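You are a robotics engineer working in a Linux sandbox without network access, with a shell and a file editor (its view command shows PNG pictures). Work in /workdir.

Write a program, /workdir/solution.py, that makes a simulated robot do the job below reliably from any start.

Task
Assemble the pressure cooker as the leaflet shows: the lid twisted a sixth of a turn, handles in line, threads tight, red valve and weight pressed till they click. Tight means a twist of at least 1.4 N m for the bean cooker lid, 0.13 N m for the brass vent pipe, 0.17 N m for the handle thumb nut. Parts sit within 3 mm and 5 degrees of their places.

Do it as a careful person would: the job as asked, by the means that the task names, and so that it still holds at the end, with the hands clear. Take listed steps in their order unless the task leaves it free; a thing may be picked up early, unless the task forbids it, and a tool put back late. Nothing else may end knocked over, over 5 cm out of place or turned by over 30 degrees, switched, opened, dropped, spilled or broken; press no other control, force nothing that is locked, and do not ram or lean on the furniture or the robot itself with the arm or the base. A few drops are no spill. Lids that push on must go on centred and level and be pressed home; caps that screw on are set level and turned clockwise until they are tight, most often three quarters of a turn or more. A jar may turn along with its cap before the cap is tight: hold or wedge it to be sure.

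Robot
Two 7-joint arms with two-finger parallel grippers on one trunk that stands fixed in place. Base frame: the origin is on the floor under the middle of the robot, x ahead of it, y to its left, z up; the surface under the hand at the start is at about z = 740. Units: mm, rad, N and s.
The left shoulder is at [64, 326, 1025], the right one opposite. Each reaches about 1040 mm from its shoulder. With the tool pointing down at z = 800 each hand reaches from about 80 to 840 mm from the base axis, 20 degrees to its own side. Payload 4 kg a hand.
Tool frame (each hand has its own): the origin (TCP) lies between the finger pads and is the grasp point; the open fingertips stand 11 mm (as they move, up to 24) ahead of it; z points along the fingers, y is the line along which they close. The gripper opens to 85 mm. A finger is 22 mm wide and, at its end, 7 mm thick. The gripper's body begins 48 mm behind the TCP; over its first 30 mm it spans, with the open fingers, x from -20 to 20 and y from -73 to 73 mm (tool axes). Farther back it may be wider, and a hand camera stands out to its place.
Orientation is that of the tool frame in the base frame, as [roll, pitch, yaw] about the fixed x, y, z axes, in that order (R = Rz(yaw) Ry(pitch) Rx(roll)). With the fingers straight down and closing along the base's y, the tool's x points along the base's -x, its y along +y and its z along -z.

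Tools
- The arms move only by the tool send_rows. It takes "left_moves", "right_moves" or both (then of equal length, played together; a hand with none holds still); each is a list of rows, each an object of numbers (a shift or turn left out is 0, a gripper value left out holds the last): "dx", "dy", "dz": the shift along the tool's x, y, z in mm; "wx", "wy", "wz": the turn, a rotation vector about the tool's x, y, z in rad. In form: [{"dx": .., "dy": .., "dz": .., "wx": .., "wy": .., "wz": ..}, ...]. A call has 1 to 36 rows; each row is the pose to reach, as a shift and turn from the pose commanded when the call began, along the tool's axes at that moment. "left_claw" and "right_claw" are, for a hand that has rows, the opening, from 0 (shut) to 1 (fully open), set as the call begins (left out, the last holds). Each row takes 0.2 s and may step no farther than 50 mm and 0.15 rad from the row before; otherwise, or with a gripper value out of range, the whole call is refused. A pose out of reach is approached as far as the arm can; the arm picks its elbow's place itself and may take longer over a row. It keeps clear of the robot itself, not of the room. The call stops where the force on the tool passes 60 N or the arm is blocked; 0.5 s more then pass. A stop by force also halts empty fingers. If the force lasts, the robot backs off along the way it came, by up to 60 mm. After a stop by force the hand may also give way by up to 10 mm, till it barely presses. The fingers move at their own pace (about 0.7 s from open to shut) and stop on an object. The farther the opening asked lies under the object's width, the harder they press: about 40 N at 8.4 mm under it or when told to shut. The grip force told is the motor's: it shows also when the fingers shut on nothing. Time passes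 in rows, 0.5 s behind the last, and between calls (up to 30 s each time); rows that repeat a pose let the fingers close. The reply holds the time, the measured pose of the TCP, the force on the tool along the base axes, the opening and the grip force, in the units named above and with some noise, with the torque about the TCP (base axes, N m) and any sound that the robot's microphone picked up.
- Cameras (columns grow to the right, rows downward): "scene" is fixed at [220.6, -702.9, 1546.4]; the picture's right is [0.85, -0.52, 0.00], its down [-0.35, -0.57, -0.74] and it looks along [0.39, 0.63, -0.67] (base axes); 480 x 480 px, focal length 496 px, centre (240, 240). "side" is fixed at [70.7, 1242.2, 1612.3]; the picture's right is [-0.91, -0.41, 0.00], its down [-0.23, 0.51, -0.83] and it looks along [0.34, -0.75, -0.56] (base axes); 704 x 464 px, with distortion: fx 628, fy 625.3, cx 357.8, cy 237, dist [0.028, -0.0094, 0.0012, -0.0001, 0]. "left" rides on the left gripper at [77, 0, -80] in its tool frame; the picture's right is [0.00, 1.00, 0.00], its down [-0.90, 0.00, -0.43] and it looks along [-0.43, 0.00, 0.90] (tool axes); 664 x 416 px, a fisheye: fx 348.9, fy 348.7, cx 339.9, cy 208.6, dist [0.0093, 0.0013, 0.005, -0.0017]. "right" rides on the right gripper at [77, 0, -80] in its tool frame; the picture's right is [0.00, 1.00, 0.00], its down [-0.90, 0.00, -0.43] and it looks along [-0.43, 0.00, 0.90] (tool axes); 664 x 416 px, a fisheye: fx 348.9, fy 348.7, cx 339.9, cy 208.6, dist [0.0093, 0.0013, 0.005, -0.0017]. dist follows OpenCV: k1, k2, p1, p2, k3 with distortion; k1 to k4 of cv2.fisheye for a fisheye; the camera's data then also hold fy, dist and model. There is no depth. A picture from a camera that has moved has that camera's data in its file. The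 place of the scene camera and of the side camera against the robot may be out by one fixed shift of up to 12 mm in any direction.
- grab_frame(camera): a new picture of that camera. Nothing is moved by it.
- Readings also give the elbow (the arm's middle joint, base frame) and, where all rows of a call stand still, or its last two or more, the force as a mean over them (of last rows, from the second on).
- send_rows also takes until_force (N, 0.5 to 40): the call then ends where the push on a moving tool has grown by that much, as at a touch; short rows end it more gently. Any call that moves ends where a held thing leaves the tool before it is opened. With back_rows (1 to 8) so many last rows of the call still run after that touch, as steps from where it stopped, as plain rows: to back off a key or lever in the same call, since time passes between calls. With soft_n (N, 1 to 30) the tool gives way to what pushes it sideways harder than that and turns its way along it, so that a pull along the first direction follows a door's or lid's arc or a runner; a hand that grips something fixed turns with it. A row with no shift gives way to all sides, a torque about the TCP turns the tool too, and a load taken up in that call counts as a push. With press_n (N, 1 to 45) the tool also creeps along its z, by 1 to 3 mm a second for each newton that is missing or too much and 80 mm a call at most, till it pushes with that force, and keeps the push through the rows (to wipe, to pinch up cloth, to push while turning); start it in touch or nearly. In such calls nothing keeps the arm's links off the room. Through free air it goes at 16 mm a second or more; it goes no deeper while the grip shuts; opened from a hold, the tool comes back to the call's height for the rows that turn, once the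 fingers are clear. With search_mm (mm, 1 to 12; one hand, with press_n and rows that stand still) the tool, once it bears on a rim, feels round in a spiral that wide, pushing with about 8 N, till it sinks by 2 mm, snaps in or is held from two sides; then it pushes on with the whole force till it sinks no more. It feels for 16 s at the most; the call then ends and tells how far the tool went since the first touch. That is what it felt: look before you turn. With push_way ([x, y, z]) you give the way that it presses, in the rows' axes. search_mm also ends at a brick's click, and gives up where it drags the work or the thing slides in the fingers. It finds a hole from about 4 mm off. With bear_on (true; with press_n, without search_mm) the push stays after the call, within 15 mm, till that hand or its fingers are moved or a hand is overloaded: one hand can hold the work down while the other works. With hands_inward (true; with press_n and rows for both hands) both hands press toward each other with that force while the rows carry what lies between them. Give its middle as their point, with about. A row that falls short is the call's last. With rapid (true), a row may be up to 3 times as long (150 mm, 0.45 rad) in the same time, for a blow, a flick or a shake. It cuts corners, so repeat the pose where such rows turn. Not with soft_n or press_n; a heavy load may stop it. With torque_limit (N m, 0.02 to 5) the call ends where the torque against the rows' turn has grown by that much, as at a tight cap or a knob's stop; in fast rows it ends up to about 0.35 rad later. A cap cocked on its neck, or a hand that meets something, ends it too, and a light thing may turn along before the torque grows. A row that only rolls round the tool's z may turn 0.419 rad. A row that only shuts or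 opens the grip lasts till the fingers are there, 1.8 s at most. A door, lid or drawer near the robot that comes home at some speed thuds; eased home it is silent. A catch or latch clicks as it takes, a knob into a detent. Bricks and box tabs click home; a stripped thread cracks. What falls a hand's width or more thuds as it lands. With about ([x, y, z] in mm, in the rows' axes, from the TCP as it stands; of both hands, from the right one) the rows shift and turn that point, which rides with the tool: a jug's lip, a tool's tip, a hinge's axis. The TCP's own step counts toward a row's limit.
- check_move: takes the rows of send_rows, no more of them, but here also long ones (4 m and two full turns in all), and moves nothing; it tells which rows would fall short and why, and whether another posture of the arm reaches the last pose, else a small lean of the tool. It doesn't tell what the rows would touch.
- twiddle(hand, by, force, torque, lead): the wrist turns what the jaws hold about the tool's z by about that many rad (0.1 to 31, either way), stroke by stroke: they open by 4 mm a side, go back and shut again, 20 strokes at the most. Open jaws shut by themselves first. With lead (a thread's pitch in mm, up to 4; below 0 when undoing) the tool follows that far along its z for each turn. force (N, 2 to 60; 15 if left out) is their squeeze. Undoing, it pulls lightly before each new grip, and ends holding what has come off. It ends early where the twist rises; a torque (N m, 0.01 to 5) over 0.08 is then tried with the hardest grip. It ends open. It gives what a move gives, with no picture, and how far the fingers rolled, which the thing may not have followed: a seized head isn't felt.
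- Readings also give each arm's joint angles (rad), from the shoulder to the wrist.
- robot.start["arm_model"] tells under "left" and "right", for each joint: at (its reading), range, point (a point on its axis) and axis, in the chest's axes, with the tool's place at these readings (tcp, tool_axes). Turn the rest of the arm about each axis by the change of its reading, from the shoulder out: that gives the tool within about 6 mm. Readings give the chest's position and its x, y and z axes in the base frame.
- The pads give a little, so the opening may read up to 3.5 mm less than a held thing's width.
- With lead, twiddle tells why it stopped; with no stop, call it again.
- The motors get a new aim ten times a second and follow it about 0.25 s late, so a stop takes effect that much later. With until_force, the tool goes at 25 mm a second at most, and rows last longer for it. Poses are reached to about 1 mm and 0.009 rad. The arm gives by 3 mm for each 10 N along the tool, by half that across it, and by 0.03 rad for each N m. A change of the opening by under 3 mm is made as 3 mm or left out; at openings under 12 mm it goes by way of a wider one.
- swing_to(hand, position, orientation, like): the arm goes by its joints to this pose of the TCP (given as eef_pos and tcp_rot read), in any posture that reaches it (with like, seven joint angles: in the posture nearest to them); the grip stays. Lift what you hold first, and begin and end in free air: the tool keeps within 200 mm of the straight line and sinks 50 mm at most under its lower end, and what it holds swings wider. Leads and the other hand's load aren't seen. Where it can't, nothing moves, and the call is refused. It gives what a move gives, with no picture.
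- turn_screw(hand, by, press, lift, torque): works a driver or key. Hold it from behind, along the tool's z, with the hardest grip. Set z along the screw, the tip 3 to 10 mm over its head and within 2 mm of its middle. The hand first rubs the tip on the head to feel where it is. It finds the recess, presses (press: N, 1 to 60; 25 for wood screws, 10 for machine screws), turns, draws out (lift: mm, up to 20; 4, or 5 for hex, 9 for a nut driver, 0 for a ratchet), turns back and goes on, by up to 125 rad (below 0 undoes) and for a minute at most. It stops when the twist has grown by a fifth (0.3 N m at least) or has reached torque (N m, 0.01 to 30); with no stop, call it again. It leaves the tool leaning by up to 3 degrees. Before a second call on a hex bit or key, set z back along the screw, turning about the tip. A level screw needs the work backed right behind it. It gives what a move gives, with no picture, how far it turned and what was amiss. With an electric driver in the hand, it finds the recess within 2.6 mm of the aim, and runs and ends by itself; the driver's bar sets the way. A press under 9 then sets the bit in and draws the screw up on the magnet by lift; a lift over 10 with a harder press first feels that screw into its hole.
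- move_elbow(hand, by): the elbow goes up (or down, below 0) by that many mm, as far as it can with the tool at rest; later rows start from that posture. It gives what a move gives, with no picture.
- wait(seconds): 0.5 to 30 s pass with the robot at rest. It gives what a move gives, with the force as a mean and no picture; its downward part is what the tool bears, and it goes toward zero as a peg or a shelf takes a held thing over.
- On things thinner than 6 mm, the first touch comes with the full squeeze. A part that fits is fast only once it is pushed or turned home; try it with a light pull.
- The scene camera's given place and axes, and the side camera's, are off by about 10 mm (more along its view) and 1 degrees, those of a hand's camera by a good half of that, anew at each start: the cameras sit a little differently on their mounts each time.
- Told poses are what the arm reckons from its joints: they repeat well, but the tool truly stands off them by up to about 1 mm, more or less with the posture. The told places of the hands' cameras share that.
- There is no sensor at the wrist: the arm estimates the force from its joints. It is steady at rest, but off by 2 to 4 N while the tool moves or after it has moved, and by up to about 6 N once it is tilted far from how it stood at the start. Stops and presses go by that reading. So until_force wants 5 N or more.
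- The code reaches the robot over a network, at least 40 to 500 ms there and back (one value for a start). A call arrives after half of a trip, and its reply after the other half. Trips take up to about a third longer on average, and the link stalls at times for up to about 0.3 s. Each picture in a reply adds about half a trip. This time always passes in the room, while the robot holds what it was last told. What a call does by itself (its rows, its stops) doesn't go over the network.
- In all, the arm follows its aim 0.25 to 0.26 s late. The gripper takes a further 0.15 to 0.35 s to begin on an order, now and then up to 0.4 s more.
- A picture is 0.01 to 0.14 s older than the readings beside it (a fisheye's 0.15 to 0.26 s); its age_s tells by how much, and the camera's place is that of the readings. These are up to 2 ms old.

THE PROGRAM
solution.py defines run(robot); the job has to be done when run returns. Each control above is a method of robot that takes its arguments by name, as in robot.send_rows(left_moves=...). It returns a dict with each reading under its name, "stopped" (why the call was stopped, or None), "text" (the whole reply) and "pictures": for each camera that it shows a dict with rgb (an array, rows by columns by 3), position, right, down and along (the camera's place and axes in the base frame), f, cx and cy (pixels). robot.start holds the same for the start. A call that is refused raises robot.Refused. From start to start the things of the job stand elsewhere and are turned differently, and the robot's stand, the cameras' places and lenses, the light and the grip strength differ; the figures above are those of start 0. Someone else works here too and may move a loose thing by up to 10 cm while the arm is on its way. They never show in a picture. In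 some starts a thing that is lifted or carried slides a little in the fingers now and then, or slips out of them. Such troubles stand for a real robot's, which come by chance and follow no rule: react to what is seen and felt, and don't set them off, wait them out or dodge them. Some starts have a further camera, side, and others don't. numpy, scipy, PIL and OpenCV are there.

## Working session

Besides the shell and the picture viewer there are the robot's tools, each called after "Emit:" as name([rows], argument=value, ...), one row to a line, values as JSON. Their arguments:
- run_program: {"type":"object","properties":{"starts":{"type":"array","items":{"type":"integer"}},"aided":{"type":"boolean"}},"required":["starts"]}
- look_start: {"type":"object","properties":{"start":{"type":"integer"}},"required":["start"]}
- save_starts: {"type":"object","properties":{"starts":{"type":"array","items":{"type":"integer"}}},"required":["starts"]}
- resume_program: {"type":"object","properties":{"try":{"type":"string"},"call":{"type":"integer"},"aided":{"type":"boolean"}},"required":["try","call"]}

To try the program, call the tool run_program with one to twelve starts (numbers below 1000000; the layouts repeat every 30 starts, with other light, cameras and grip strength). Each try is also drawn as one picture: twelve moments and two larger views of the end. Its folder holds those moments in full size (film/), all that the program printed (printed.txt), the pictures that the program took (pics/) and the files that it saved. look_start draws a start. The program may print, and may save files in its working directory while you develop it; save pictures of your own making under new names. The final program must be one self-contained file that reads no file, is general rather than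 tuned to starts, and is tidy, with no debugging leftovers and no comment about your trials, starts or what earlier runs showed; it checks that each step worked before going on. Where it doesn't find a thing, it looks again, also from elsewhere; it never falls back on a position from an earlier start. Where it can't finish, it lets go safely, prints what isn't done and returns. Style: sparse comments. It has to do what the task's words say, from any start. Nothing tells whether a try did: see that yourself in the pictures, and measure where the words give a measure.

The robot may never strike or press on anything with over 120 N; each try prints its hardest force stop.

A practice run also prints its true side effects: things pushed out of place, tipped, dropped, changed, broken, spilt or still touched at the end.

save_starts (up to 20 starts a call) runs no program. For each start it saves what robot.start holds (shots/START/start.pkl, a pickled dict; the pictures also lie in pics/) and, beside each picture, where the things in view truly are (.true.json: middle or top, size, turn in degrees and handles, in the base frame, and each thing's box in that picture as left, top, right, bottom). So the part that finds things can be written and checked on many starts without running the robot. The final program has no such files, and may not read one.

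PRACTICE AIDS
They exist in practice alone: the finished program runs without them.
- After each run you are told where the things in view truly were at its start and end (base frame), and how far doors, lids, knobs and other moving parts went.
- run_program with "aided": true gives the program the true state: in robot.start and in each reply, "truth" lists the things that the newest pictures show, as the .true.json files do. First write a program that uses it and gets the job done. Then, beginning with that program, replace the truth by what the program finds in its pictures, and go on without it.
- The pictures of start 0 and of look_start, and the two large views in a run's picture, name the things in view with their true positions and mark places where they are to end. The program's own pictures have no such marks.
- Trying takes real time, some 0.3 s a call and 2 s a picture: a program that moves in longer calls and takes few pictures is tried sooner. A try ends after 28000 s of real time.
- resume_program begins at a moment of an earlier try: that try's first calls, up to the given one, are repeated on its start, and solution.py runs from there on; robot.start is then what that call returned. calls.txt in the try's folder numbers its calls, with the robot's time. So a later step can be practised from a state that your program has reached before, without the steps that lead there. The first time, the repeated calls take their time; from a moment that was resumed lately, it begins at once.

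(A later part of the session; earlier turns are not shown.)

```bash
cd /workdir; cat dev/p6_scene.py dev/p7_look.py
```

```text
# ---------------------------------------------------------------- where the things are

class Scene:
    def __init__(self):
        self.shapes, self.poses, self.joined = dict(SHAPES), {}, set()
        self.leaflet = level([2000, 0, TABLE])

    def cloud(self, name):
        return self.poses[name](self.shapes[name].cloud)

    def points(self, but=None):
        return np.concatenate([self.leaflet(LEAFLET)] + [self.cloud(name) for name in self.poses if name != but])

    def attach(self, name, host):
        self.shapes[host] = self.shapes[host].plus(self.shapes[name], self.poses[host].inv @ self.poses.pop(name))
        self.joined.add(name)

    def covers(self, name, point):
        """The other things that are near enough to hide a part of this one."""
        reach = KINDS[name].radius + KINDS[name].half + 40
        return [(self.shapes[other], pose) for other, pose in self.poses.items()
                if other != name and np.linalg.norm((self.cloud(other) - point)[:, :2], axis=1).min() < reach]

    def burdens(self, name):
        """The small parts that lie on a large one."""
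        outline = cKDTree(self.cloud(name)[:, :2])
        return [other for other in SMALL if other in self.poses and name not in SMALL
                and np.mean(outline.query(self.cloud(other)[:, :2])[0] < 3) > 0.2]

    def ground(self, name, point):
        """The height of what lies under a point."""
        below = self.points(name)
        return below[(np.linalg.norm((below - point)[:, :2], axis=1) < 14) & (below[:, 2] < point[2]), 2].max(initial=TABLE)

    def rate(self, name, pose, views, slack=FLAT, spans=(8, 4, 2, 2)):
        """Fits a thing to the views. Gives its pose and a score from its edges, its paint and its support."""
        shape, kind = self.shapes[name], KINDS[name]
        pose, score = fit(shape, pose, views, slack, spans, self.covers(name, pose.p))
        share = 0.4 if kind.paint == "steel" else 0.7
        score *= 1 - share + share * painted(shape, pose, views)
        cloud = pose(shape.cloud[::3])
        if kind.tilts and abs(cloud[:, 2].min() - TABLE) > 2.5:
            near = self.points(name)
            if cloud[:, 2].min() < TABLE or nearest(cloud, near[np.abs(near - pose.p).max(1) < 60]) > 3.5:
                score *= 0.6
        return pose, score

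    def match(self, name, point, yaw, views):
        """The best pose for a thing seen at a point, and its score."""
        shape, kind = self.shapes[name], KINDS[name]
        views = best_views(views, point) or ([] if kind.tilts else views)
        if not views:
            return Pose(point), 0.0
        if not kind.tilts:
            yaws = [yaw, yaw + math.pi] if kind.half else [0] if name == "ring" else np.arange(0, 360, 4) * DEG
            poses = [level(point, yaw) @ Pose(-np.array(kind.middle)) for yaw in yaws]
            shifts = np.c_[grid((4, 2), (4, 2)), np.zeros(25)]
            tries = sorted((scan(shape, pose, views, shifts, 120) for pose in poses), key=lambda t: -t[0])
            tries = tries[:2 if kind.half else 1]
            return max((self.rate(name, pose, views) for _, pose in tries), key=lambda t: t[1])
        rests = np.unique(np.maximum(self.ground(name, point + UP * 25) - np.arange(0, 30, 4), TABLE))
        sight = np.mean([(view.eye - point) / (view.eye - point)[2] for view in views], 0)
        shifts = np.c_[grid((7.5, 1.5), (7.5, 1.5)), np.zeros(121)]
        shifts = (shifts + (rests - rests[0])[:, None, None] * sight).reshape(-1, 3)
        tries = []
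        for R in attitudes(kind):
            pose = Pose(point - R @ kind.middle, R)
            response, pose = scan(shape, pose + sight * (rests[0] - pose(shape.cloud)[:, 2].min()), views, shifts, 40)
            tries.append((response, pose))
        tries.sort(key=lambda t: -t[0])
        plain = [t for t in tries if abs(t[1].axis[2]) > 0.999]
        tries = tries[:6] + [t for t in plain if t[1].axis[2] > 0][:1] + [t for t in plain if t[1].axis[2] < 0][:1]
        return max((self.settle(name, pose, views) for _, pose in tries), key=lambda t: t[1])

    def settle(self, name, pose, views):
        """Fits a small part that may be tilted, and takes it as standing if that fits about as well."""
        pose, score = self.rate(name, pose, views, FREE, (4, 3, 2))
        if abs(pose.axis[2]) > 0.94:
            plumb = pose.turned(turn_of(turn_onto(pose.axis, UP * np.sign(pose.axis[2]))), middle(name, pose))
            plumb, plain = self.rate(name, plumb, views, (8, 8, 2, 1e-4, 1e-4, 0.3), (3, 2))
            if plain * 1.08 > score:
                return plumb, plain * 1.08
        return pose, score * (0.8 if len(KINDS[name].tilts) < 9 and abs(pose.axis[2]) < 0.6 else 1)

    def holds_still(self, name, pose, view, score):
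        """Whether a later view shows a thing at its pose, or is too much hidden to tell."""
        shape = self.shapes[name]
        seen = seen_edges(shape, pose, view, self.covers(name, pose.p))[2].sum()
        return seen < 12 or self.rate(name, pose, [view], (1, 1, 0.1, 1e-4, 1e-4, 1e-3), (3, 2))[1] > 0.45 * score

    def find(self, name, views, area, tries=5, height=None):
        """Searches an area for a thing. Gives the poses that it may have, with their scores, the best first."""
        kind, found = KINDS[name], []
        height = height or TABLE + (13 if kind.tilts else kind.middle[2])
        for _, point, yaw in sorted(sightings(kind, views, height, *area), key=lambda s: -s[0]):
            if len(found) < tries and not self.taken(name, point):
                found.append(self.match(name, point, yaw, views))
                if found[-1][1] > 1.7 * kind.least:
                    break
        return sorted(found, key=lambda t: -t[1])

    def taken(self, name, point):
        """Whether what shows at a point is some other thing."""
        for other, pose in self.poses.items():
            x, y, z = pose.inv(point) - KINDS[other].middle
            off = math.hypot(max(abs(x) - KINDS[other].half, 0), y, z * (other in SMALL))
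            if name in SMALL and other not in (name, "ring", "board") and off < KINDS[other].radius and z < 15:
                return True
            if {name, other} == {"ring", "lid"} and off < 40:
                return True
        x, y, _ = self.leaflet.inv(point)
        return x > 15 and abs(y) < 200


# ---------------------------------------------------------------- keeping clear

def hand_boxes(gap):
    """The hand as boxes that reach back without end: x from, x to, |y| from, |y| to, and z of the front."""
    tip, half = tip_reach(gap), gap / 2
    return np.array([(-11, 11, half, half + 7, tip), (-9, 9, half, half + 14, tip - 6),
                     (-20, 20, half, half + 29, tip - 38), (-20, 20, 0, 74, -47), (-57, 38, 0, 39, -85),
                     (38, 100, 0, 16, -83), (0, 80, 0, 53, -143), (-60, 60, 0, 60, -265)], float)


def clearance(tool, gap, points):
    """How near the hand comes to the points."""
    q, boxes = tool.inv(points), hand_boxes(gap)
    x, y, z = q[:, :1], np.abs(q[:, 1:2]), q[:, 2:]
    out = np.maximum.reduce([boxes[:, 0] - x, x - boxes[:, 1], boxes[:, 2] - y, y - boxes[:, 3], z - boxes[:, 4]])
    return float(out.min(initial=1e3))


def lowest(tool, gap):
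    """The height of the hand's lowest point."""
    boxes, (a, b, c) = hand_boxes(gap), tool.R[2]
    heights = np.minimum(a * boxes[:, 0], a * boxes[:, 1]) - abs(b) * boxes[:, 3] + c * boxes[:, 4]
    heights[0] += 5.35 * (abs(a) + abs(c) - math.hypot(a, c))
    return tool.p[2] + heights.min()


class Obstacles:
    def __init__(self, points):
        self.points, self.tree = points, cKDTree(points)

    def room(self, tool, gap, load=None, floor=TABLE, droop=0.33):
        """How near a hand and its load, which may droop between the pads, come to the obstacles or the floor."""
        near = self.points[np.abs(self.points - tool([0, 0, -120]))[:, :2].max(1) < 210]
        room = min(clearance(tool, gap, near), lowest(tool, gap) - floor)
        if load:
            cloud = SHAPES[load.name].cloud
            cloud = load.pose(cloud[::len(cloud) // 300])
            cloud = np.r_[tool(cloud), tool(cloud) - UP * droop * np.abs(cloud[:, :1])]
            room = min(room, cloud[:, 2].min() - floor, self.tree.query(cloud, distance_upper_bound=60)[0].min())
        return room


def leaning(arm, point, yaw, lean, distance):
    """A tool pose that points at a point from a distance, leaning away from the shoulder."""
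    tool = hand(point + UP * distance, yaw)
    return tool.turned(np.cross(way(arm.bearing(point)), UP) * lean, point)


def raised(arm, pose, height):
    """The pose at no less than a height, drawn in as far as the arm needs."""
    pose = Pose(at(pose.p, max(height, pose.p[2])), pose.R)
    while norm(pose([0, 0, -309.5]) - arm.shoulder) > 722:
        pose -= way(arm.bearing(pose.p)) * 5
    return pose


# ---------------------------------------------------------------- moving about and looking

SWEEP = {"left": ((640, 520), (480, 330), (640, 150)), "right": ((480, -60), (640, -240), (480, -400), (620, -560))}


class Lookout:
    def __init__(self, robot):
        self.link = Link(robot)
        self.left, self.right = self.arms = Arm(self.link, "left"), Arm(self.link, "right")
        self.scene, self.table, self.views = Scene(), None, []

    def travel(self, arm, goal, opening=None, alone=True):
        """Moves over the things to a pose in free air."""
        if alone:
            self.park(self.right if arm is self.left else self.left)
        obstacles, gap = Obstacles(self.scene.points()), max(arm.gap, opening or 0)
        for height in np.arange(min(arm.aim.p[2], goal.p[2]), 1085, 20):
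            stops = raised(arm, arm.aim, height), raised(arm, goal, height)
            if all(obstacles.room(pose, gap, arm.load, TABLE + 20) > 20 for pose in [stops[0], *arm.route(*stops, 25)]):
                break
        arm.go(*stops, goal, opening=opening, step=30 if arm.load else 45)

    def park(self, arm):
        if norm(arm.aim.p - arm.home.p) > 5:
            self.travel(arm, arm.home, alone=False)
            arm.swing(arm.home)

    def sweep(self, twist=0.0):
        """Looks over the whole table; with a twist, from other places."""
        views = {}
        for arm in self.arms:
            for x, y in SWEEP[arm.name]:
                pose = hand([x - 100 * abs(twist), y - 150 * twist, 1060], twist, 25 * DEG)
                self.travel(arm, pose, None if arm.load else 85)
                views[arm.look()] = arm
        return views

    def search(self, name, views):
        """The poses at which a thing may be seen on the table or, if it is small, on the lid."""
        scene, kind = self.scene, KINDS[name]
        area, on_pot = table_area(views, 245) + [[-12], [12]], TABLE + LID_Z + kind.middle[2]
        found = [] if name == "lid" and "pot" in scene.joined else scene.find(name, views, area)
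        if name == "lid" and "ring" in scene.joined:
            found += scene.find(name, views, area, height=on_pot)
        if name == "washer" and "board" in scene.poses:
            pose, score = scene.match(name, scene.poses["board"](PEG), 0, views)
            found.append((pose, 2 * score))
        if name in SMALL and "pot" in scene.joined and "lid" in scene.poses:
            lid = scene.poses["lid"]
            studs = lid([[x, 0, 45] for x in (0, SOCKET_X, STUD_X, PIN_X)])
            found += [t for t in scene.find(name, views, around(lid.p, 100), 4, lid.p[2] + 38)
                      if nearest([middle(name, t[0])], studs) > 16]
        return sorted((t for t in found if t[1] > 0.4 * kind.least), key=lambda t: -t[1])

    def survey(self):
        """Finds all things, and on the way how the cameras sit."""
        for arm in self.arms:
            arm.swing(arm.home)
        for arm in self.arms:
            if not (arm.calibrate() or arm.calibrate()):
                raise Trouble(f"the {arm.name} camera does not show the fingers")
        views = self.sweep()
        self.table, self.scene.leaflet = table_area(views), leaflet_foot(views)
        for name, kind in KINDS.items():
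            for view, arm in views.items():
                view.camera = view.tool @ arm.mount
            found = self.search(name, list(views))
            sure = found and found[0][1] > max(1.2 * kind.least, 1.6 * max([t[1] for t in found[1:]], default=0))
            if sure:
                self.scene.poses[name] = found[0][0]
            if not sure or name in ("lid", "ring"):
                self.locate(name, {"lid": self.left, "ring": self.right}.get(name), leads=[t[0] for t in found])

    def inspect(self, arm, point, distance):
        """Views a point from three sides."""
        obstacles, views = Obstacles(self.scene.points()), []
        yaws = np.array([-90, 0, 90]) * DEG * (1 if arm.split(arm.aim)[1] < 0 else -1)
        for yaw in yaws + arm.bearing(point):
            for extra, lean in itertools.product((0, 25, 55, 90, 130, 180), (0, 8, 16, 24, 32, 40)):
                pose = leaning(arm, point, yaw, lean * DEG, distance + extra)
                if arm.reaches(pose) and obstacles.room(pose, arm.gap if arm.load else 85, arm.load) > 21:
                    self.travel(arm, pose, None if arm.load else 85)
                    views.append(arm.look())
                    break
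        return views

    def examine(self, name, guess, arm, spot):
        """Looks closely where a thing should be. Gives its pose or None, and other places where it may be."""
        scene, kind = self.scene, KINDS[name]
        scene.poses[name], cloud = guess, guess(scene.shapes[name].cloud)
        point, centre = middle(name, guess), (cloud.min(0) + cloud.max(0)) / 2
        arm = arm or min(self.arms, key=lambda a: a.span(point))
        if spot is not None:
            views = self.inspect(arm, guess(spot), 45)
        else:
            views = self.inspect(arm, at(centre, point[2]), 70 if name in SMALL else 150)
        del scene.poses[name]
        if len(views) < 2:
            return None, []
        if name in SMALL:
            found = [scene.settle(name, guess, views), *scene.find(name, views, around(point, 18), 2, point[2])]
        else:
            found = [scene.rate(name, guess, views), scene.match(name, point, guess.yaw, views)]
        pose, score = max(found, key=lambda t: t[1])
        if score > kind.least and scene.holds_still(name, pose, views[-1], score):
            if not arm.trimmed and name in ("lid", "ring"):
                pose = fit(SHAPES[name], pose, views, FLAT, (6, 4, 2, 2), lean=0.005)[0]
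                arm.mount, arm.trimmed = views[0].tool.inv @ views[0].camera, True
            self.views = views
            return pose, []
        found = scene.find(name, views[-2:], around(point, 130), 4, None if name in SMALL else point[2])
        return None, [pose for pose, score in found if score > 0.6 * kind.least]

    def locate(self, name, arm=None, spot=None, leads=None):
        """Finds a thing exactly: where it was, else near there, else anywhere on the table."""
        leads = leads or [pose for other, pose in self.scene.poses.items() if other == name]
        for twist in (0.45, -0.45, None):
            tried = []
            while leads and len(tried) < 6:
                tried.append(leads.pop(0))
                pose, more = self.examine(name, tried[-1], arm, spot)
                if pose:
                    self.scene.poses[name] = pose
                    return pose
                leads = [p for p in more if sum(norm(p.p - t.p) < 12 for t in tried) < 2][:2] + leads
            if twist:
                leads = [pose for pose, _ in self.search(name, list(self.sweep(twist)))]
                arm = arm if arm and arm.load else None
        raise Trouble(f"the {name} was not found")
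```

```bash
cd /workdir; cat dev/p8_handle.py
```

```text
# ---------------------------------------------------------------- gripping

# How a thing is gripped: its width there, the heights between which the pads bear on it, the height of the
# fingertips when it is taken from straight above, and how far from its axis that is, along and across the jaws.
Hold = collections.namedtuple("Hold", "width low high tips along across")
HOLDS = {
    "pot": Hold(15, 113, 123, 89, 0, 94), "ring": Hold(10, 0, 9.5, 2.5, 0, 93), "lid": Hold(7.2, 41.5, 53, 43.2, 0, 0),
    "handle": Hold(29.8, 0, 17.6, 2.5, 30, 0), "weight": Hold(31.6, 13.8, 27.5, 9, 0, 0),
    "valve": Hold(17.5, 7.4, 17.7, 9.5, 0, 0), "pipe": Hold(19, 0, 14, 2.5, 0, 0),
    "washer": Hold(22.4, 0, 2.7, 2, 0, 0), "nut": Hold(24.4, 0, 11.8, 2.5, 0, 0),
}
PLUMB = ("pot", "nut", "valve", "washer", "pipe")
Load = collections.namedtuple("Load", "name pose width")
Plan = collections.namedtuple("Plan", "arm grip width opening final")


def righted(name, pose):
    """The same pose with its axis upward, if the thing looks alike from both ends."""
    if name in ("nut", "washer") and pose.axis[2] < 0:
        return pose.turned(pose.R[:, 0] * math.pi, middle(name, pose))
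    return pose


def pad_frames(name):
    """The places of the jaws' middle on a thing, with y along the line of closing."""
    hold = HOLDS[name]
    for yaw in np.arange(0, 360, 180 if name == "handle" else 15) * DEG:
        for across in {hold.across, -hold.across}:
            yield level([hold.along, 0, 0], yaw) @ hand([0, across, 0], 0)


def plain_grips(name):
    """Grips from above on a standing thing, in its frame. What would tip under a push or twist gets a plumb hand."""
    hold = HOLDS[name]
    tips, centre = hold.tips, UP * (hold.low + hold.high) / 2
    for frame, pitch in itertools.product(pad_frames(name), (0,) if name in PLUMB else (0, 20 * DEG)):
        tool = (frame + UP * (tips + tip_reach(hold.width))).turned(frame.R[:, 1] * pitch, frame.p + centre)
        yield tool + UP * (tips - lowest(tool, hold.width))


def leaning_grips(name, pose):
    """Grips across a thing's axis or on its ends: the tool's pose, the width, and how deep it lies between the pads."""
    hold, length = HOLDS[name], SHAPES[name].cloud[:, 2].max()
    if name in SMALL and 4 * DEG < pose.tilt < 176 * DEG:
        pose = Pose(pose.p, turn(UP * heading(pose.axis)) @ turn([0, pose.tilt, 0]))
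    band = np.linspace(hold.low, hold.high, 7)[:, None] * UP
    ways = [(pose.R @ frame.R[:, 1], pose(frame.p + band + [x, 0, 0]), hold.width, flaw) for frame in pad_frames(name)
            for x, flaw in (((46, 0), (0, 1), (95, 2)) if name == "handle" else ((0, 0),))]
    ways += [(pose.axis * side, pose([UP * length / 2] * 7), length, 4) for side in (1, -1) if name in SMALL]
    for y, line, width, flaw in ways:
        down, tip = unit(y * y[2] - UP), tip_reach(width)
        for pitch in np.arange(-40, 60, 5) * DEG if abs(y[2]) < 0.3 else ():
            R = np.c_[np.cross(y, down), y, down] @ turn([0, pitch, 0])
            for x, depth in itertools.product((-5, 0, 5), (0, 2, 4, 6, 9)):
                tool = Pose(line[3] - R @ [x, 0, tip - depth], R)
                q = (line - tool.p) @ R
                deep = np.clip(np.minimum(11 - np.abs(q[:, 0]), tip - q[:, 2]), 0, 6).mean()
                if deep > 0.12 * (hold.high - hold.low) and lowest(tool, width + 14) > TABLE + 1.2:
                    yield tool, width, deep - flaw


def landings(load, slack=0.0):
    """The pitches of the hand at which a load can be set down, and whether it then stands."""
    name, held, width = load
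    lean = math.atan2(held.axis[0], -held.axis[2])
    tilts = {"nut": (0, 180), "washer": (0, 180)}.get(name, (0, 90, -90) if name in SMALL else (0,))
    ways = [(wrap(lean - tilt * DEG), abs(tilt) != 90) for tilt in tilts]
    for pitch, stands in ways if abs(held.axis[1]) < 0.7 else [(0, False)]:
        tool = hand(UP, 0, pitch)
        bottom = (tool @ held)(SHAPES[name].cloud[::3])[:, 2].min()
        if abs(pitch / DEG - 8) < 49 + 2 * slack and (name == "washer" or lowest(tool, width + 14) + slack > bottom + 0.3):
            yield pitch, stands


def way_in(grip):
    """The way from which a grip is approached: as nearly from above as the jaws allow."""
    y = grip.R[:, 1]
    return unit(UP - y * y[2])


class Handler(Lookout):
    def __init__(self, robot):
        super().__init__(robot)
        self.reserved, self.stuck = np.zeros((0, 3)), set()

    def best_grip(self, name, choices, final=False):
        """The best of the choices (worth, arm, tool pose, width) that is in reach and has room, or None."""
        others, own, plans = Obstacles(self.scene.points(name)), Obstacles(self.scene.cloud(name)), []
        for worth, arm, grip, width in sorted(choices, key=lambda c: -c[0]):
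            if plans and worth + 14 < max(plan[0] for plan in plans) or len(plans) > 60:
                break
            if not arm.reaches(grip, grip + UP * 25):
                continue
            for slack, opening in (2, width + 16), (0, width + 8):
                room = min(others.room(grip, gap, floor=0) for gap in (width, opening))
                if room > 1.2 and (name != "lid" or own.room(grip, opening) > 0.8):
                    above = min(others.room(grip + way_in(grip) * rise, opening) for rise in (20, 45, 80, 120))
                    if above > 2:
                        plans.append((worth + slack + 1.5 * min(room, above, 8), Plan(arm, grip, width, opening, final)))
        return max(plans, key=lambda plan: plan[0])[1] if plans else None

    def ways_to(self, name, seats):
        """The arms and grips from above with which a thing can be brought to one of its seats."""
        return [(arm, grip) for arm in self.arms for grip in plain_grips(name) if self.best_seat(arm, grip.inv, seats)]

    def plan_take(self, name, ways):
        pose = self.scene.poses[name] = righted(name, self.scene.poses[name])
        grips = [(arm, level(pose.p, pose.yaw) @ grip) for arm, grip in ways if pose.tilt < 4 * DEG]
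        return self.best_grip(name, [(-arm.strain(grip), arm, grip, HOLDS[name].width) for arm, grip in grips], True)

    @staticmethod
    def best_seat(arm, held, seats):
        """Of the poses that a load may be given, the one that the arm reaches with most ease, or None."""
        for seat in sorted(seats, key=lambda seat: arm.strain(seat @ held.inv)):
            if arm.reaches(seat @ held.inv, seat @ held.inv + UP * 45):
                return seat
        return None

    def plan_shift(self, name, ways=()):
        """A grip with which a thing can be set down elsewhere, standing if that can be."""
        pose = self.scene.poses[name] = righted(name, self.scene.poses[name])
        arms, takers = [arm for arm in self.arms if arm.span(pose.p) < 950], dict(ways)
        grips, choices = list(leaning_grips(name, pose)), []
        if name == "washer" and pose.tilt < 4 * DEG:
            grips += [(level(pose.p) @ grip, HOLDS[name].width, 6) for grip in plain_grips(name)]
        for grip, width, deep in grips:
            ends = [100 * stands - 8 * abs(pitch) for pitch, stands in landings(Load(name, grip.inv @ pose, width))]
            if ends:
                worth = max(ends) + 6 * deep - 30 * abs(grip.R[2, 1])
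                choices += [(worth + 12 * (arm in takers) - arm.strain(grip), arm, grip, width) for arm in arms]
        return self.best_grip(name, choices)

    def reach_for(self, name, planner):
        """Plans a grip, has that arm look at the thing, plans anew and shuts the jaws on it. Gives the plan."""
        scene, looked = self.scene, None
        if name not in scene.poses:
            self.locate(name)
        for _ in range(6):
            plan = planner()
            if plan is None and looked:
                self.stuck.add(name)
                raise Trouble(f"no grip on the {name} was found")
            if plan is None or plan.arm is not looked:
                looked = plan.arm if plan else min(self.arms, key=lambda a: a.span(scene.poses[name].p))
                self.locate(name, looked)
                continue
            arm, grip, width, opening, _ = plan
            known, back = scene.poses[name], way_in(grip)
            self.travel(arm, raised(arm, grip + back * 45, 0), opening)
            view, score = arm.look(), scene.rate(name, known, self.views, spans=(2,))[1]
            if not scene.holds_still(name, known, view, score):
                looked = None
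                continue
            pose = scene.rate(name, known, [*self.views, view], (1, 1, 0.5, 1e-4, 1e-4, 1e-3), (3, 2))[0]
            grip += pose.p - known.p
            arm.go(grip + back * 25, step=15)
            if arm.move(grip, step=4, until_force=9)["stopped"] and norm(arm.pose.p - grip.p) > 2.5:
                raise Trouble(f"the fingers met something on their way to the {name}")
            if name == "washer" and pose.tilt < 4 * DEG:  # so thin that the fingers go past it or down to what it lies on
                arm.move(grip - UP * 7, step=1.5, until_force=5, settle=0)
            if abs(arm.jaws(0) - width) > 3.6:
                raise Trouble(f"the jaws missed the {name}")
            held, centre = arm.pose.inv @ pose, (grip.inv @ pose).p[1]
            arm.load = Load(name, held + np.array([0, centre - held.p[1], 0]), width)
            del scene.poses[name]
            return plan
        raise Trouble(f"the {name} did not stay in its place")

    def pick(self, name, planner):
        for other in self.scene.burdens(name) if name in self.scene.poses else ():
            if self.plan_shift(other):
                self.shift(other)
        plan = self.reach_for(name, planner)
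        arm = plan.arm
        arm.go(arm.aim + way_in(arm.aim) * 20, raised(arm, arm.aim + way_in(arm.aim) * 45, 0), step=10)
        if not self.holds(arm):
            raise Trouble(f"the {name} slipped out")
        if name == "handle":
            self.check_load(arm)
        return plan

    @staticmethod
    def holds(arm):
        return arm.load is not None and arm.gap > arm.load.width - 4.5

    def check_load(self, arm):
        """Sees how far the load has slid or tipped between the pads."""
        name, held, width = arm.load
        view, shape, tool = arm.look(), SHAPES[name], arm.pose
        view.held, frame = [], level(UP, tool.yaw).R
        slack = {"ring": (2, 0.3, 3, 0.03, 0.03, 1e-4), "lid": (0.5, 0.1, 3, 0.01, 0.02, 0.05),
                 "handle": (0.5, 0.05, 3, 1e-4, 0.02, 0.003)}.get(name, (0.03, 0.03, 3, 1e-4, 0.002, 1e-4))
        tips = np.arange(-24, 25, 3) * DEG if name == "handle" else [0]
        poses = [(tool @ held).turned(tool.R[:, 1] * tip, tool.p) for tip in tips]
        pose = best_scan(shape, poses, [view], np.arange(-11, 8, 0.5)[:, None] * UP)
        pose, score = fit(shape, pose, [view], slack, (4, 3, 2), frame=frame)
        if name == "handle":
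            poses = [pose @ Pose([x, 0, 0]) for x in range(-100, 101, 4)]
            pose = best_scan(shape.crosswise, poses, [view], grid((2, 0.5)) * pose.R[:, 0], 100)
            pose, score = fit(shape, pose, [view], slack, (4, 3, 2), frame=frame)
        if not self.holds(arm) or score < 0.2:
            raise Trouble(f"the {name} is not held as it was taken")
        arm.load = Load(name, tool.inv @ pose, width)
        return arm.load.pose

    def places(self, arm, pitch, takers):
        """Tool poses of a pitch that set the load down in a free place near one of the takers, the best first."""
        name, held, width = arm.load
        cloud, taken = SHAPES[name].cloud, cKDTree(np.r_[self.scene.points(), self.reserved][:, :2])
        spots, ranked = grid((300, 15), (750, 15)) + [600, 0], []
        spans = np.array([np.linalg.norm(spots - a.shoulder[:2], axis=1) for a in (arm, *takers)])
        strain = np.abs(spans[0] - 500) / 8 + np.maximum(spans[1:].min(0) - 600, 0)
        strain += np.linalg.norm(spots - arm.aim.p[:2], axis=1) / 15
        for yaw in np.arange(0, 360, 30) * DEG:
            tool = hand([0, 0, 0], yaw, pitch)
            bottom = min((tool @ held)(cloud)[:, 2].min(), lowest(tool, width + 14))
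            tool -= at(middle(name, tool @ held), bottom - TABLE)
            outline = (tool @ held)(cloud[::len(cloud) // (12 if name in SMALL else 150)])[:, :2] + spots[:, None]
            inside = np.minimum(outline - self.table[0], self.table[1] - outline).min((1, 2))
            good = np.flatnonzero((inside > 12) & (spans[0] < 720) & (spans[1:].min(0) < 720))
            free = np.minimum(taken.query(outline[good], distance_upper_bound=90)[0].min(1), 2 * inside[good])
            bearings = np.arctan2(*(spots[good] - arm.shoulder[:2]).T[::-1])
            slant = 10 * np.abs(wrap(yaw - bearings))
            if abs((tool @ held).axis[2]) < 0.7:
                slant += 60 * np.abs(np.abs(wrap(heading((tool @ held).axis) - bearings)) - 100 * DEG)
            costs = strain[good] + slant - 2 * np.minimum(free, 80 if name in SMALL else 35)
            ranked += [(cost, tool + at(spots[k], 0)) for cost, k, f in zip(costs, good, free) if f > 8]
        return [tool for _, tool in sorted(ranked, key=lambda t: t[0])[:2000]]

    def can_go_on(self, name, pose, ways, obstacles):
        """Whether a thing that is put so can be taken by one of the ways or, if it lies, be stood up."""
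        pose, opening, room = righted(name, pose), HOLDS[name].width + 16, 10
        grips = [(arm, level(at(pose.p, TABLE), pose.yaw) @ grip) for arm, grip in ways[::1 + len(ways) // 12]]
        if pose.axis[2] < 0.7:
            tips = [hand(middle(name, pose), heading(pose.axis * side), pitch * DEG) for side, pitch in ((1, -35), (-1, 55))]
            grips, room = [(arm, tip - tip.axis * 22) for arm in self.arms for tip in tips], 25
        return any(arm.reaches(grip, grip + UP * 25 + way(arm.bearing(grip.p)) * 6)
                   and all(obstacles.room(grip + UP * rise, opening, floor=0) > room for rise in (0, 50, 100))
                   for arm, grip in grips)

    def plan_put(self, arm, ways):
        """Where to set the load down: standing if that can be, and then so that the job can go on with it."""
        name, held, width = arm.load
        obstacles = Obstacles(np.r_[self.scene.points(), self.reserved])
        options = [(not stands, any_place, abs(pitch), pitch) for pitch, stands in landings(arm.load, 1.5)
                   for any_place in (False, True) if any_place or ways or not stands]
        for lies, any_place, _, pitch in sorted(options) + [(True, True, 0, 0)]:
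            for tool in self.places(arm, pitch, [arm] if lies or any_place else list(dict(ways))):
                if (arm.reaches(tool, tool + UP * 50)
                        and all(obstacles.room(tool + UP * rise, width + 14, arm.load, 0, 0) > 7 for rise in (0, 40, 80))
                        and (any_place or self.can_go_on(name, tool @ held, ways, obstacles))):
                    if ways and any_place and not lies and abs(pitch) < 0.3:
                        self.stuck.add(name)
                    return tool
        raise Trouble(f"there is no free place for the {name}")

    def put(self, arm, ways=()):
        tool, (_, held, width) = self.plan_put(arm, ways), arm.load
        self.travel(arm, tool + UP * 35)
        arm.go(tool + UP * 14, step=10)
        arm.move(tool - UP * 3, step=2, until_force=5, settle=0)
        self.release(arm, width + 14, tool @ held)

    def release(self, arm, opening, pose):
        self.scene.poses[arm.load.name], arm.load = pose, None
        arm.jaws(opening)
        arm.go(arm.aim + UP * 20, raised(arm, arm.aim + UP * 50, 0), step=12)

    def shift(self, name, ways=()):
        self.put(self.pick(name, lambda: self.plan_shift(name, ways)).arm, ways)

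    def fetch(self, name, seats):
        """Takes a thing from straight above, after standing it up within reach if need be. Gives the arm."""
        ways = self.ways_to(name, seats)
        for _ in range(6):
            if not ways or name in self.stuck:
                break
            plan = self.pick(name, lambda: self.plan_take(name, ways) or self.plan_shift(name, ways))
            if plan.final:
                return plan.arm
            self.put(plan.arm, ways)
        self.stuck.add(name)
        raise Trouble(f"the {name} could not be brought within reach")

    def recover(self):
        """Frees the hands after a step has gone wrong."""
        for arm in self.arms:
            arm.rest()
            if arm.load and self.holds(arm) and arm.load.name != "pot":
                arm.move(raised(arm, arm.pose + UP * 40, 0), step=10, until_force=25)
                self.put(arm)
            elif norm(arm.aim.p - arm.home.p) > 5:
                if arm.load:
                    name, lost, arm.load = arm.load.name, arm.pose @ arm.load.pose, None
                    ground = self.scene.ground(name, lost.p) if name in SMALL else TABLE
                    self.scene.poses[name] = level(at(lost.p, ground), lost.yaw)
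                arm.jaws(min(85, max(arm.gap + 14, 30)))
                arm.move(arm.pose + UP * 20, raised(arm, arm.pose + UP * 60, 0), step=10)
        for arm in self.arms:
            self.park(arm)
```

```bash
cd /workdir; cat dev/p9_job.py
```

```text
# ---------------------------------------------------------------- the job

LID_TURN, LID_TORQUE = 60 * DEG, 2.1
SNAPPING = {"valve": (12, 20, 30), "weight": (12, 20)}  # the forces that a grip passes on without sliding far
SAG = 0.12  # the arm gives sideways under a push, so the push leans the other way
AHEAD = np.array([10.0, 0, 0])

# Where a part goes on the lid: how far along it, the height of the rim or stud that it must pass, how much lower it
# has surely done so, its height at home, and the twist with which it is screwed on.
Seat = collections.namedtuple("Seat", "x top entry home torque")
SEATS = {
    "handle": Seat(STUD_X, 65.7, 6, PLATE_TOP, 0), "nut": Seat(STUD_X, 65.7, 3, 53.4, 0.26),
    "valve": Seat(SOCKET_X, 39.1, -2, 31.5, 0), "washer": Seat(0, 53, 3, BOSS_TOP, 0),
    "pipe": Seat(0, 53, 2.3, 44.3, 0.24), "weight": Seat(0, 80.3, 6, 58.5, 0),
}
PROBES = [(0, 0), (0, 4), (0, 0)] + [r * way(a * DEG)[:2] for r, step in ((1.3, 60), (2.5, 40)) for a in range(0, 360, step)]


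def seat_poses(name, place):
    """The poses in which a thing is at home on a pot or, if it belongs on the lid, on a lid."""
    if name == "lid":
        return [place @ level(UP * LID_Z, LID_TURN)]
    home = UP * POT_LEDGE if name == "ring" else [SEATS[name].x, 0, SEATS[name].home]
    return [place @ level(home, yaw) for yaw in np.arange(0, 360, 360 if name == "handle" else 15) * DEG]


def bracket_grip(lid):
    return hand(lid([72, 0, 28.5 + tip_reach(21)]), lid.yaw)


def pot_grip(pot):
    return hand(pot([222, 0, 104]), pot.yaw, -25 * DEG)


def handle_grip(lid):
    return hand(lid([225, 0, 55]), lid.yaw, -35 * DEG)


class Assembly(Handler):
    @property
    def host(self):
        """What stands for the pot: the lid, once the two are one."""
        return "lid" if "pot" in self.scene.joined else "pot"

    @staticmethod
    def can_mount(arm, name, pot, pitch=20 * DEG):
        p = pot([SEATS[name].x + HOLDS[name].along, 0, LID_Z + SEATS[name].home + HOLDS[name].tips + 70])
        yaws = (pot.yaw, pot.yaw + math.pi) if name == "handle" else (arm.bearing(p),)
        return any(arm.reaches(hand(p, yaw, lean)) for yaw in yaws for lean in {0, 0 if name in PLUMB else pitch})

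    def workable(self, pot):
        """Whether the arms reach all that is left to do on a pot that stands so."""
        grips = [bracket_grip(pot @ level(UP * LID_Z, yaw)) + UP * 25 for yaw in (LID_TURN, 0)]
        if self.host == "pot" and not (self.left.reaches(*grips) and self.right.reaches(pot_grip(pot) + UP * 50)):
            return False
        screwed = [name for name, seat in SEATS.items() if seat.torque and name not in self.scene.joined]
        if not all(self.can_mount(self.left, name, pot) and self.right.reaches(handle_grip(pot) + UP * (LID_Z + 55))
                   for name in screwed):
            return False
        return all(any(self.can_mount(arm, name, pot) for arm in self.arms) for name in SEATS if name not in self.scene.joined)

    def hindrances(self, now, goal, others):
        """What sliding the pot to a goal costs, and the things that are to be taken out of its way first."""
        shift, cost, blockers = (goal.p - now.p)[:2], 0, []
        for name, points in others.items():
            off = points[:, :2] - now.p[:2]
            along = np.clip(off @ shift / (shift @ shift + 1e-9), 0, 1)
            swept = np.linalg.norm(off - along[:, None] * shift, axis=1).min()
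            hit = swept < min(104, np.linalg.norm(off, axis=1).min() - 1)
            if name in SEATS:
                x, y, _ = goal.inv(self.scene.poses[name]([HOLDS[name].along, 0, 0]))
                hit |= min(math.hypot(x, y) - 107, math.hypot(max(abs(x - 175) - 70, 0), y) - 15) < 68
                arm = min(self.arms, key=lambda arm: arm.span(points[0]))
                cost += (900 if name in self.stuck else 200) * (not self.can_mount(arm, name, goal + AHEAD))
                cost += 15 * (not self.can_mount(arm, name, goal, 0))
            if hit:
                cost += 4000 if name in ("board", *self.stuck) else 60 if name in SEATS else 300
                blockers += [name] * (name != "board")
        return cost, blockers

    def plan_pot(self):
        """The best place for the pot, and the things to be taken out of its way."""
        scene, best = self.scene, (math.inf, None, [])
        now = level(at(scene.poses[self.host].p, TABLE), scene.poses[self.host].yaw)
        others = {name: scene.cloud(name)[::3] for name in scene.poses if name != self.host}
        moves = grid((260, 13), (220, 13), (30 * (self.host == "pot"), 15))
        efforts = 0.3 * np.hypot(*moves.T[:2]) + 2 * np.abs(moves[:, 2]) + 150 * moves.any(1)
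        for effort, (x, y, yaw) in zip(np.sort(efforts), moves[np.argsort(efforts)]):
            goal = level(now.p + [x, y, 0], now.yaw + yaw * DEG)
            if effort > best[0] or goal.p[0] < self.table[0, 0] + 85:
                continue
            if self.host == "lid" and not any(arm.reaches(bracket_grip(goal) + UP * (LID_Z + 30)) for arm in self.arms):
                continue
            workable = self.workable(goal + AHEAD * (effort > 0))
            if workable or self.stuck:
                cost, blockers = self.hindrances(now, goal, others)
                best = min(best, (effort + cost + 2000 * (not workable), goal, blockers), key=lambda plan: plan[0])
        if best[1] is None:
            raise Trouble("there is no place for the pot that both arms reach")
        return best[1:]

    def plan_drag(self, goal):
        """A grip at the side that leads when the pot is slid."""
        name, pose, choices = self.host, self.scene.poses[self.host], []
        grips, width = [level(pose.p, pose.yaw) @ grip for grip in plain_grips(name)], HOLDS[name].width
        if name == "lid":
            grips, width = [bracket_grip(pose), bracket_grip(pose).turned(UP * math.pi)], 30 if "handle" in self.scene.joined else 21
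        for grip, arm in itertools.product(grips, self.arms):
            end = (goal + UP * (pose.p[2] - TABLE)) @ pose.inv @ grip
            side = unit(at(end.p - goal.p, 0))
            if (name == "lid" or side @ way(goal.yaw) < 0.7) and arm.reaches(end, end + UP * 25):
                choices.append((40 * side @ unit(at(goal.p - pose.p, 0)) - arm.strain(grip), arm, grip, width))
        return self.best_grip(name, choices)

    def place_pot(self):
        """Slides the pot to where both arms can work on it."""
        scene, name = self.scene, self.host
        if name not in scene.poses:
            self.locate(name)
        for _ in range(4):
            goal, blockers = self.plan_pot()
            shift = at(goal.p - scene.poses[name].p, 0)
            self.reserved = np.concatenate([goal(COOKER) - shift * s for s in np.linspace(0, 1, 6)])
            for other in blockers:
                if self.plan_shift(other):
                    self.shift(other, self.ways_to(other, seat_poses(other, goal + UP * LID_Z * (other in SEATS))))
            self.reserved = goal(COOKER)
            self.stuck.clear()
            if norm(shift) < 1 and abs(wrap(goal.yaw - scene.poses[name].yaw)) < DEG:
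                return
            plan = self.reach_for(name, lambda: self.plan_drag(goal))
            arm, held = plan.arm, plan.arm.load.pose
            arm.move((goal + UP * ((arm.aim @ held).p[2] - TABLE)) @ held.inv, step=5, pivot=held.p, until_force=25)
            self.release(arm, plan.width + 20, arm.pose @ held)
            self.locate(name)
        raise Trouble("the pot did not stay where it was put")

    def ready_pot(self):
        pose = self.scene.poses.get(self.host) or self.locate(self.host)
        if self.stuck or not self.workable(level(at(pose.p, TABLE), pose.yaw)):
            self.place_pot()
        return self.scene.poses[self.host]

    def aim_load(self, arm, seats, height):
        """Brings the load over one of its seats. Gives the tool pose that puts it there."""
        for _ in range(2):
            seat = self.best_seat(arm, arm.load.pose, seats)
            if seat is None:
                raise Trouble(f"the place of the {arm.load.name} is out of reach")
            self.travel(arm, raised(arm, seat @ arm.load.pose.inv + UP * height, 0))
            before, held = arm.load.pose, self.check_load(arm)
            if norm(before.p - held.p) < 3:
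                break
        return seat @ held.inv

    def feel(self, arm, tools, top, entry):
        """Lowers the load gently at one tool pose after the other till it passes what lies top above it."""
        tops = []
        for tool in tools:
            arm.approach(tool + UP * (max(tops, default=top) + 3))
            arm.move(tool - UP * 3, step=1.5, until_force=6, settle=0)
            height = arm.pose.p[2] - tool.p[2]
            if not self.holds(arm):
                break
            if height < max(tops, default=top) - entry:
                return height
            tops.append(height)
            arm.go(arm.aim + UP * 5, step=5)
        raise Trouble(f"the {arm.load.name} did not go on")

    def seal(self):
        scene = self.scene
        arm = self.fetch("ring", seat_poses("ring", self.ready_pot()))
        pot = self.locate("pot", arm)
        tool = self.aim_load(arm, seat_poses("ring", pot), 35)
        tool += UP * max(0.5, pot.p[2] + POT_TOP + 0.8 - lowest(tool, arm.gap))
        arm.approach(tool + UP * 9)
        arm.move(tool, step=1.5, until_force=6)
        self.release(arm, 22, pot + UP * POT_LEDGE)
        pot = self.locate("pot", arm)
        ring, score = scene.rate("ring", pot + UP * POT_LEDGE, self.views, FREE)
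        scene.poses["ring"] = ring
        if score < 0.15 or ring.tilt > 1.2 * DEG or norm(ring.p - pot.p - UP * POT_LEDGE) > 2.5:
            raise Trouble("the ring does not lie on the ledge")
        scene.attach("ring", "pot")

    def lid_is_on(self):
        lid, pot = self.scene.poses.get("lid"), self.scene.poses.get("pot")
        return bool(lid and pot) and norm((lid.p - pot.p)[:2]) < 4 and abs(lid.p[2] - pot.p[2] - LID_Z) < 3.5

    def set_lid(self):
        self.ready_pot()
        seats = seat_poses("lid", self.locate("pot", self.left))
        arm = self.fetch("lid", seats)
        tool = self.aim_load(arm, seats, 35)
        tools = [tool.turned(UP * yaw * DEG) + np.r_[shift, 0] for shift, yaw in
                 (((0, 0), 0), ((0, 0), 2), ((0, 0), -2), ((2, 0), 0), ((-2, 0), 0), ((0, 2), 0), ((0, -2), 0))]
        self.feel(arm, tools, 7, 3.5)
        self.release(arm, 25, arm.pose @ arm.load.pose)

    def view_closed_pot(self):
        """Finds the lid, and the pot under it by its handle. Gives the angle from the one to the other."""
        scene, pot = self.scene, self.scene.poses["pot"]
        lid = self.locate("lid", self.left, [70, -40 * math.sin(scene.poses["lid"].yaw - pot.yaw), 115])
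        if abs(lid.p[2] - TABLE - LID_Z) < 3.5:
            poses = [level(at(lid.p, TABLE), pot.yaw + yaw * DEG) for yaw in (0, -2, 2, -4, 4)]
            slack = (0.3, 0.3, 0.3, 1e-4, 1e-4, 0.1)
            scene.poses["pot"] = max((scene.rate("pot", pose, self.views, slack) for pose in poses), key=lambda t: t[1])[0]
        if not self.lid_is_on():
            raise Trouble("the lid does not sit on the pot")
        return wrap(lid.yaw - scene.poses["pot"].yaw)

    def clamp(self, arm, name, grip_of, width):
        """Shuts a hand on the closed pot, at a place given by the pose of the lid or the pot."""
        known = self.scene.poses[name]
        self.travel(arm, raised(arm, grip_of(known) + UP * 55, 0), width + 22, alone=arm is self.right)
        pose, score = self.scene.rate(name, known, [arm.look()], (2, 2, 0.1, 1e-4, 1e-4, 0.02), (6, 3, 2))
        grip = grip_of(pose if name == "lid" and score > KINDS[name].least else known)
        arm.go(grip + UP * 35, step=15)
        arm.move(grip, step=4, until_force=9)
        if norm(arm.pose.p - grip.p) > 3 or abs(arm.jaws(0) - width) > 4:
            raise Trouble(f"the {arm.name} hand has no hold on the {name}")

    def unclamp(self, opening):
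        self.left.jaws(opening)
        self.right.jaws(52)
        for arm in self.arms:
            arm.aim = arm.pose
            arm.go(arm.aim + UP * 25, raised(arm, arm.aim + UP * 60, 0), step=12)

    def twist_lid(self):
        """The right hand holds the pot by its handle while the left one turns the lid by its bracket."""
        scene, left = self.scene, self.left
        self.clamp(self.right, "pot", pot_grip, 29)
        self.clamp(left, "lid", bracket_grip, 21)
        lid, tight = scene.poses["lid"], False
        to_go, about = wrap(lid.yaw - scene.poses["pot"].yaw), left.pose.inv(at(lid.p, left.pose.p[2]))
        while to_go > -0.3 and not tight:
            step, more = 0.14 if to_go > 0.45 else 0.05, {"press_n": 8} if to_go > 0.65 else {}
            reply = left.send([row(vector=UP * step / 2)] + [row(vector=UP * step)] * 5, about=about.tolist(), **more)
            twist = left.read("moment")[2] + np.cross(left.pose.p - lid.p, left.read("mean force"))[2] / 1000
            to_go, tight = to_go - step, abs(twist) > LID_TORQUE
            if reply["stopped"]:
                break
        scene.poses["lid"] = level(lid.p, scene.poses["pot"].yaw + max(to_go, 0))
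        self.unclamp(58)
        return tight

    def close(self):
        if not self.lid_is_on():
            self.set_lid()
        self.view_closed_pot()
        if not (self.twist_lid() and abs(self.view_closed_pot()) < 3.5 * DEG):
            raise Trouble("the lid is not tight with the handles in line")
        self.scene.attach("pot", "lid")

    def miss(self, name):
        """How far a part is beside its seat and above it."""
        lid, pose, seat = self.scene.poses.get("lid"), self.scene.poses.get(name), SEATS[name]
        if not (lid and pose):
            return math.inf, math.inf
        pose = lid.inv @ righted(name, pose)
        askew = pose.tilt > 5 * DEG or name == "handle" and abs(pose.yaw) > 3 * DEG
        return math.inf if askew else math.hypot(pose.p[0] - seat.x, pose.p[1]), pose.p[2] - seat.home

    def insert(self, name):
        """Brings a part onto its stud or into its socket. Gives the arm, which still holds it."""
        seat = SEATS[name]
        arm, top = self.fetch(name, seat_poses(name, self.ready_pot())), seat.top - seat.home
        lid = self.locate("lid", arm, [seat.x + HOLDS[name].along, 0, seat.top + 10 + HOLDS[name].tips])
        tool = self.aim_load(arm, seat_poses(name, lid), top + 14)
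        height = self.feel(arm, [tool + level(UP, tool.yaw).R[:, :2] @ probe for probe in PROBES], top, seat.entry)
        if name == "handle" and height > 5:
            tool = Pose(at(arm.pose.p, tool.p[2]), tool.R)
            tools = [tool.turned(UP * yaw * DEG, lid([seat.x, 0, 0])) for yaw in (1, -1, 2, -2, 3, -3)]
            self.feel(arm, tools, height, 5)
        return arm

    def twiddle(self, arm, by):
        """Runs a thread down lightly. Tells whether it has met resistance."""
        stopped = self.link.call("twiddle", hand=arm.name, by=by, force=15, torque=0.08, lead=1.0)["stopped"]
        arm.aim = arm.pose
        return bool(stopped)

    @staticmethod
    def wrench(arm, torque, opening):
        """One firm stroke in small steps. Tells whether the twist has grown by the torque."""
        def step():
            arm.send([row(vector=UP * 0.05)] * 3)
            return arm.read("moment")[2]

        arm.go(hand(arm.aim.p, arm.bearing(arm.aim.p) + 0.9), opening=opening)
        idle = np.mean([step() for _ in range(5)])
        arm.jaws(0)
        twists = [idle] * 2
        while len(twists) < 30 and np.mean(twists[-3:]) < idle + torque:
            twists.append(step())
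        arm.jaws(opening)
        return np.mean(twists[-3:]) >= idle + torque

    def press(self, arm, forces):
        """Presses down ever harder till there is a click, and eases off."""
        push = (unit(-UP - SAG * way(arm.bearing(arm.aim.p))) @ arm.aim.R).tolist()
        for force in forces:
            if not self.link.clicked:
                arm.rest(6, press_n=force, push_way=push)
        arm.rest(6, press_n=2, push_way=push)

    def fasten(self, arm):
        """Starts the load's thread or presses it in, if it needs that, and lets go."""
        name = arm.load.name
        seat, home = SEATS[name], seat_poses(name, self.scene.poses["lid"])[0]
        if seat.torque:
            self.twiddle(arm, 10)
        elif name in SNAPPING:
            self.link.clicked = False
            self.press(arm, SNAPPING[name])
        self.release(arm, HOLDS[name].width + 16, home + UP * 3 * bool(seat.torque))

    def push_home(self, name, arm):
        """Presses on a part's top with shut fingers."""
        top = self.scene.poses[name]([0, 0, SHAPES[name].cloud[:, 2].max() + tip_reach(0)])
        tool = hand(top, arm.bearing(top))
        self.travel(arm, raised(arm, tool + UP * 35, 0), 0)
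        arm.approach(tool + UP * 5)
        arm.move(tool - UP * 3, step=1.5, until_force=6, settle=0)
        self.press(arm, (12, 20, 30, 38, 45))
        arm.go(raised(arm, arm.aim + UP * 40, 0), step=12)

    def view_part(self, name, arm):
        """Finds a part that should be on its seat."""
        scene, seat = self.scene, SEATS[name]
        homes = seat_poses(name, self.locate("lid", arm, [seat.x, 0, seat.top + 25]))
        lifts = np.arange(0, seat.top - seat.home, 0.5)[:, None] * UP
        pose = best_scan(SHAPES[name], homes[:4 if name == "pipe" else 1], self.views, lifts)
        slack = FREE if name == "handle" else (1, 1, 2, 1e-4, 1e-4, 0.3)
        pose, score = scene.rate(name, pose, self.views, slack, (4, 3, 2))
        if score > 0.2:
            scene.poses[name] = pose
        else:
            self.locate(name)

    def tighten(self, name):
        """The right hand holds the cooker by the lid's handle while the left one screws a part tight."""
        scene, seat, hold = self.scene, SEATS[name], HOLDS[name]
        height = seat.home + self.miss(name)[1] + hold.tips + tip_reach(hold.width)
        self.clamp(self.right, "lid", handle_grip, 30)
        self.clamp(self.left, "lid", lambda lid: hand(lid([seat.x, 0, height]), self.left.bearing(lid.p)), hold.width)
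        tight = any(self.twiddle(self.left, 20) and self.wrench(self.left, seat.torque, hold.width + 16) for _ in range(5))
        scene.poses[name] = seat_poses(name, scene.poses["lid"])[0]
        self.unclamp(hold.width + 16)
        if not tight:
            raise Trouble(f"the {name} did not get tight")

    def is_on(self, name):
        beside, above = self.miss(name)
        return beside < 2.5 and above < SEATS[name].top - SEATS[name].home + 0.5

    def is_home(self, name):
        beside, above = self.miss(name)
        return beside < 2 and abs(above) < 1.8

    def mount(self, name):
        seat, arm = SEATS[name], self.left
        if max(np.abs(self.miss(name))) < 40:
            self.view_part(name, arm)
        if not (self.is_on(name) if seat.torque or name in SNAPPING else self.is_home(name)):
            arm = self.insert(name)
            self.fasten(arm)
            self.view_part(name, arm)
        if self.is_on(name) and seat.torque:
            self.tighten(name)
            self.view_part(name, self.left)
        if self.is_on(name) and name in SNAPPING and not (self.link.clicked and self.is_home(name)):
            self.link.clicked = False
            self.push_home(name, arm)
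            self.view_part(name, arm)
        if not self.is_home(name):
            raise Trouble(f"the {name} is not home")
        self.scene.attach(name, "lid")
        self.link.clicked = False

    def attempt(self, step):
        """Carries out a step, anew if it goes wrong. Tells whether it worked."""
        for _ in range(8):
            try:
                step()
                return True
            except Trouble as trouble:
                print(f"Setback: {trouble}.")
            try:
                self.recover()
            except Trouble as trouble:
                print(f"Setback: {trouble}.")
        return False


def run(robot):
    job = Assembly(robot)
    steps = [("finding the parts", job.survey), ("placing the pot", job.place_pot), ("the ring", job.seal),
             ("the lid", job.close)] + [(f"the {name}", functools.partial(job.mount, name)) for name in SEATS]
    steps.append(("taking the hands away", job.recover))
    for k, (_, step) in enumerate(steps):
        if not job.attempt(step):
            print("Not done: " + ", ".join(what for what, _ in steps[k:]) + ".")
            return
    print("The cooker is assembled.")
```

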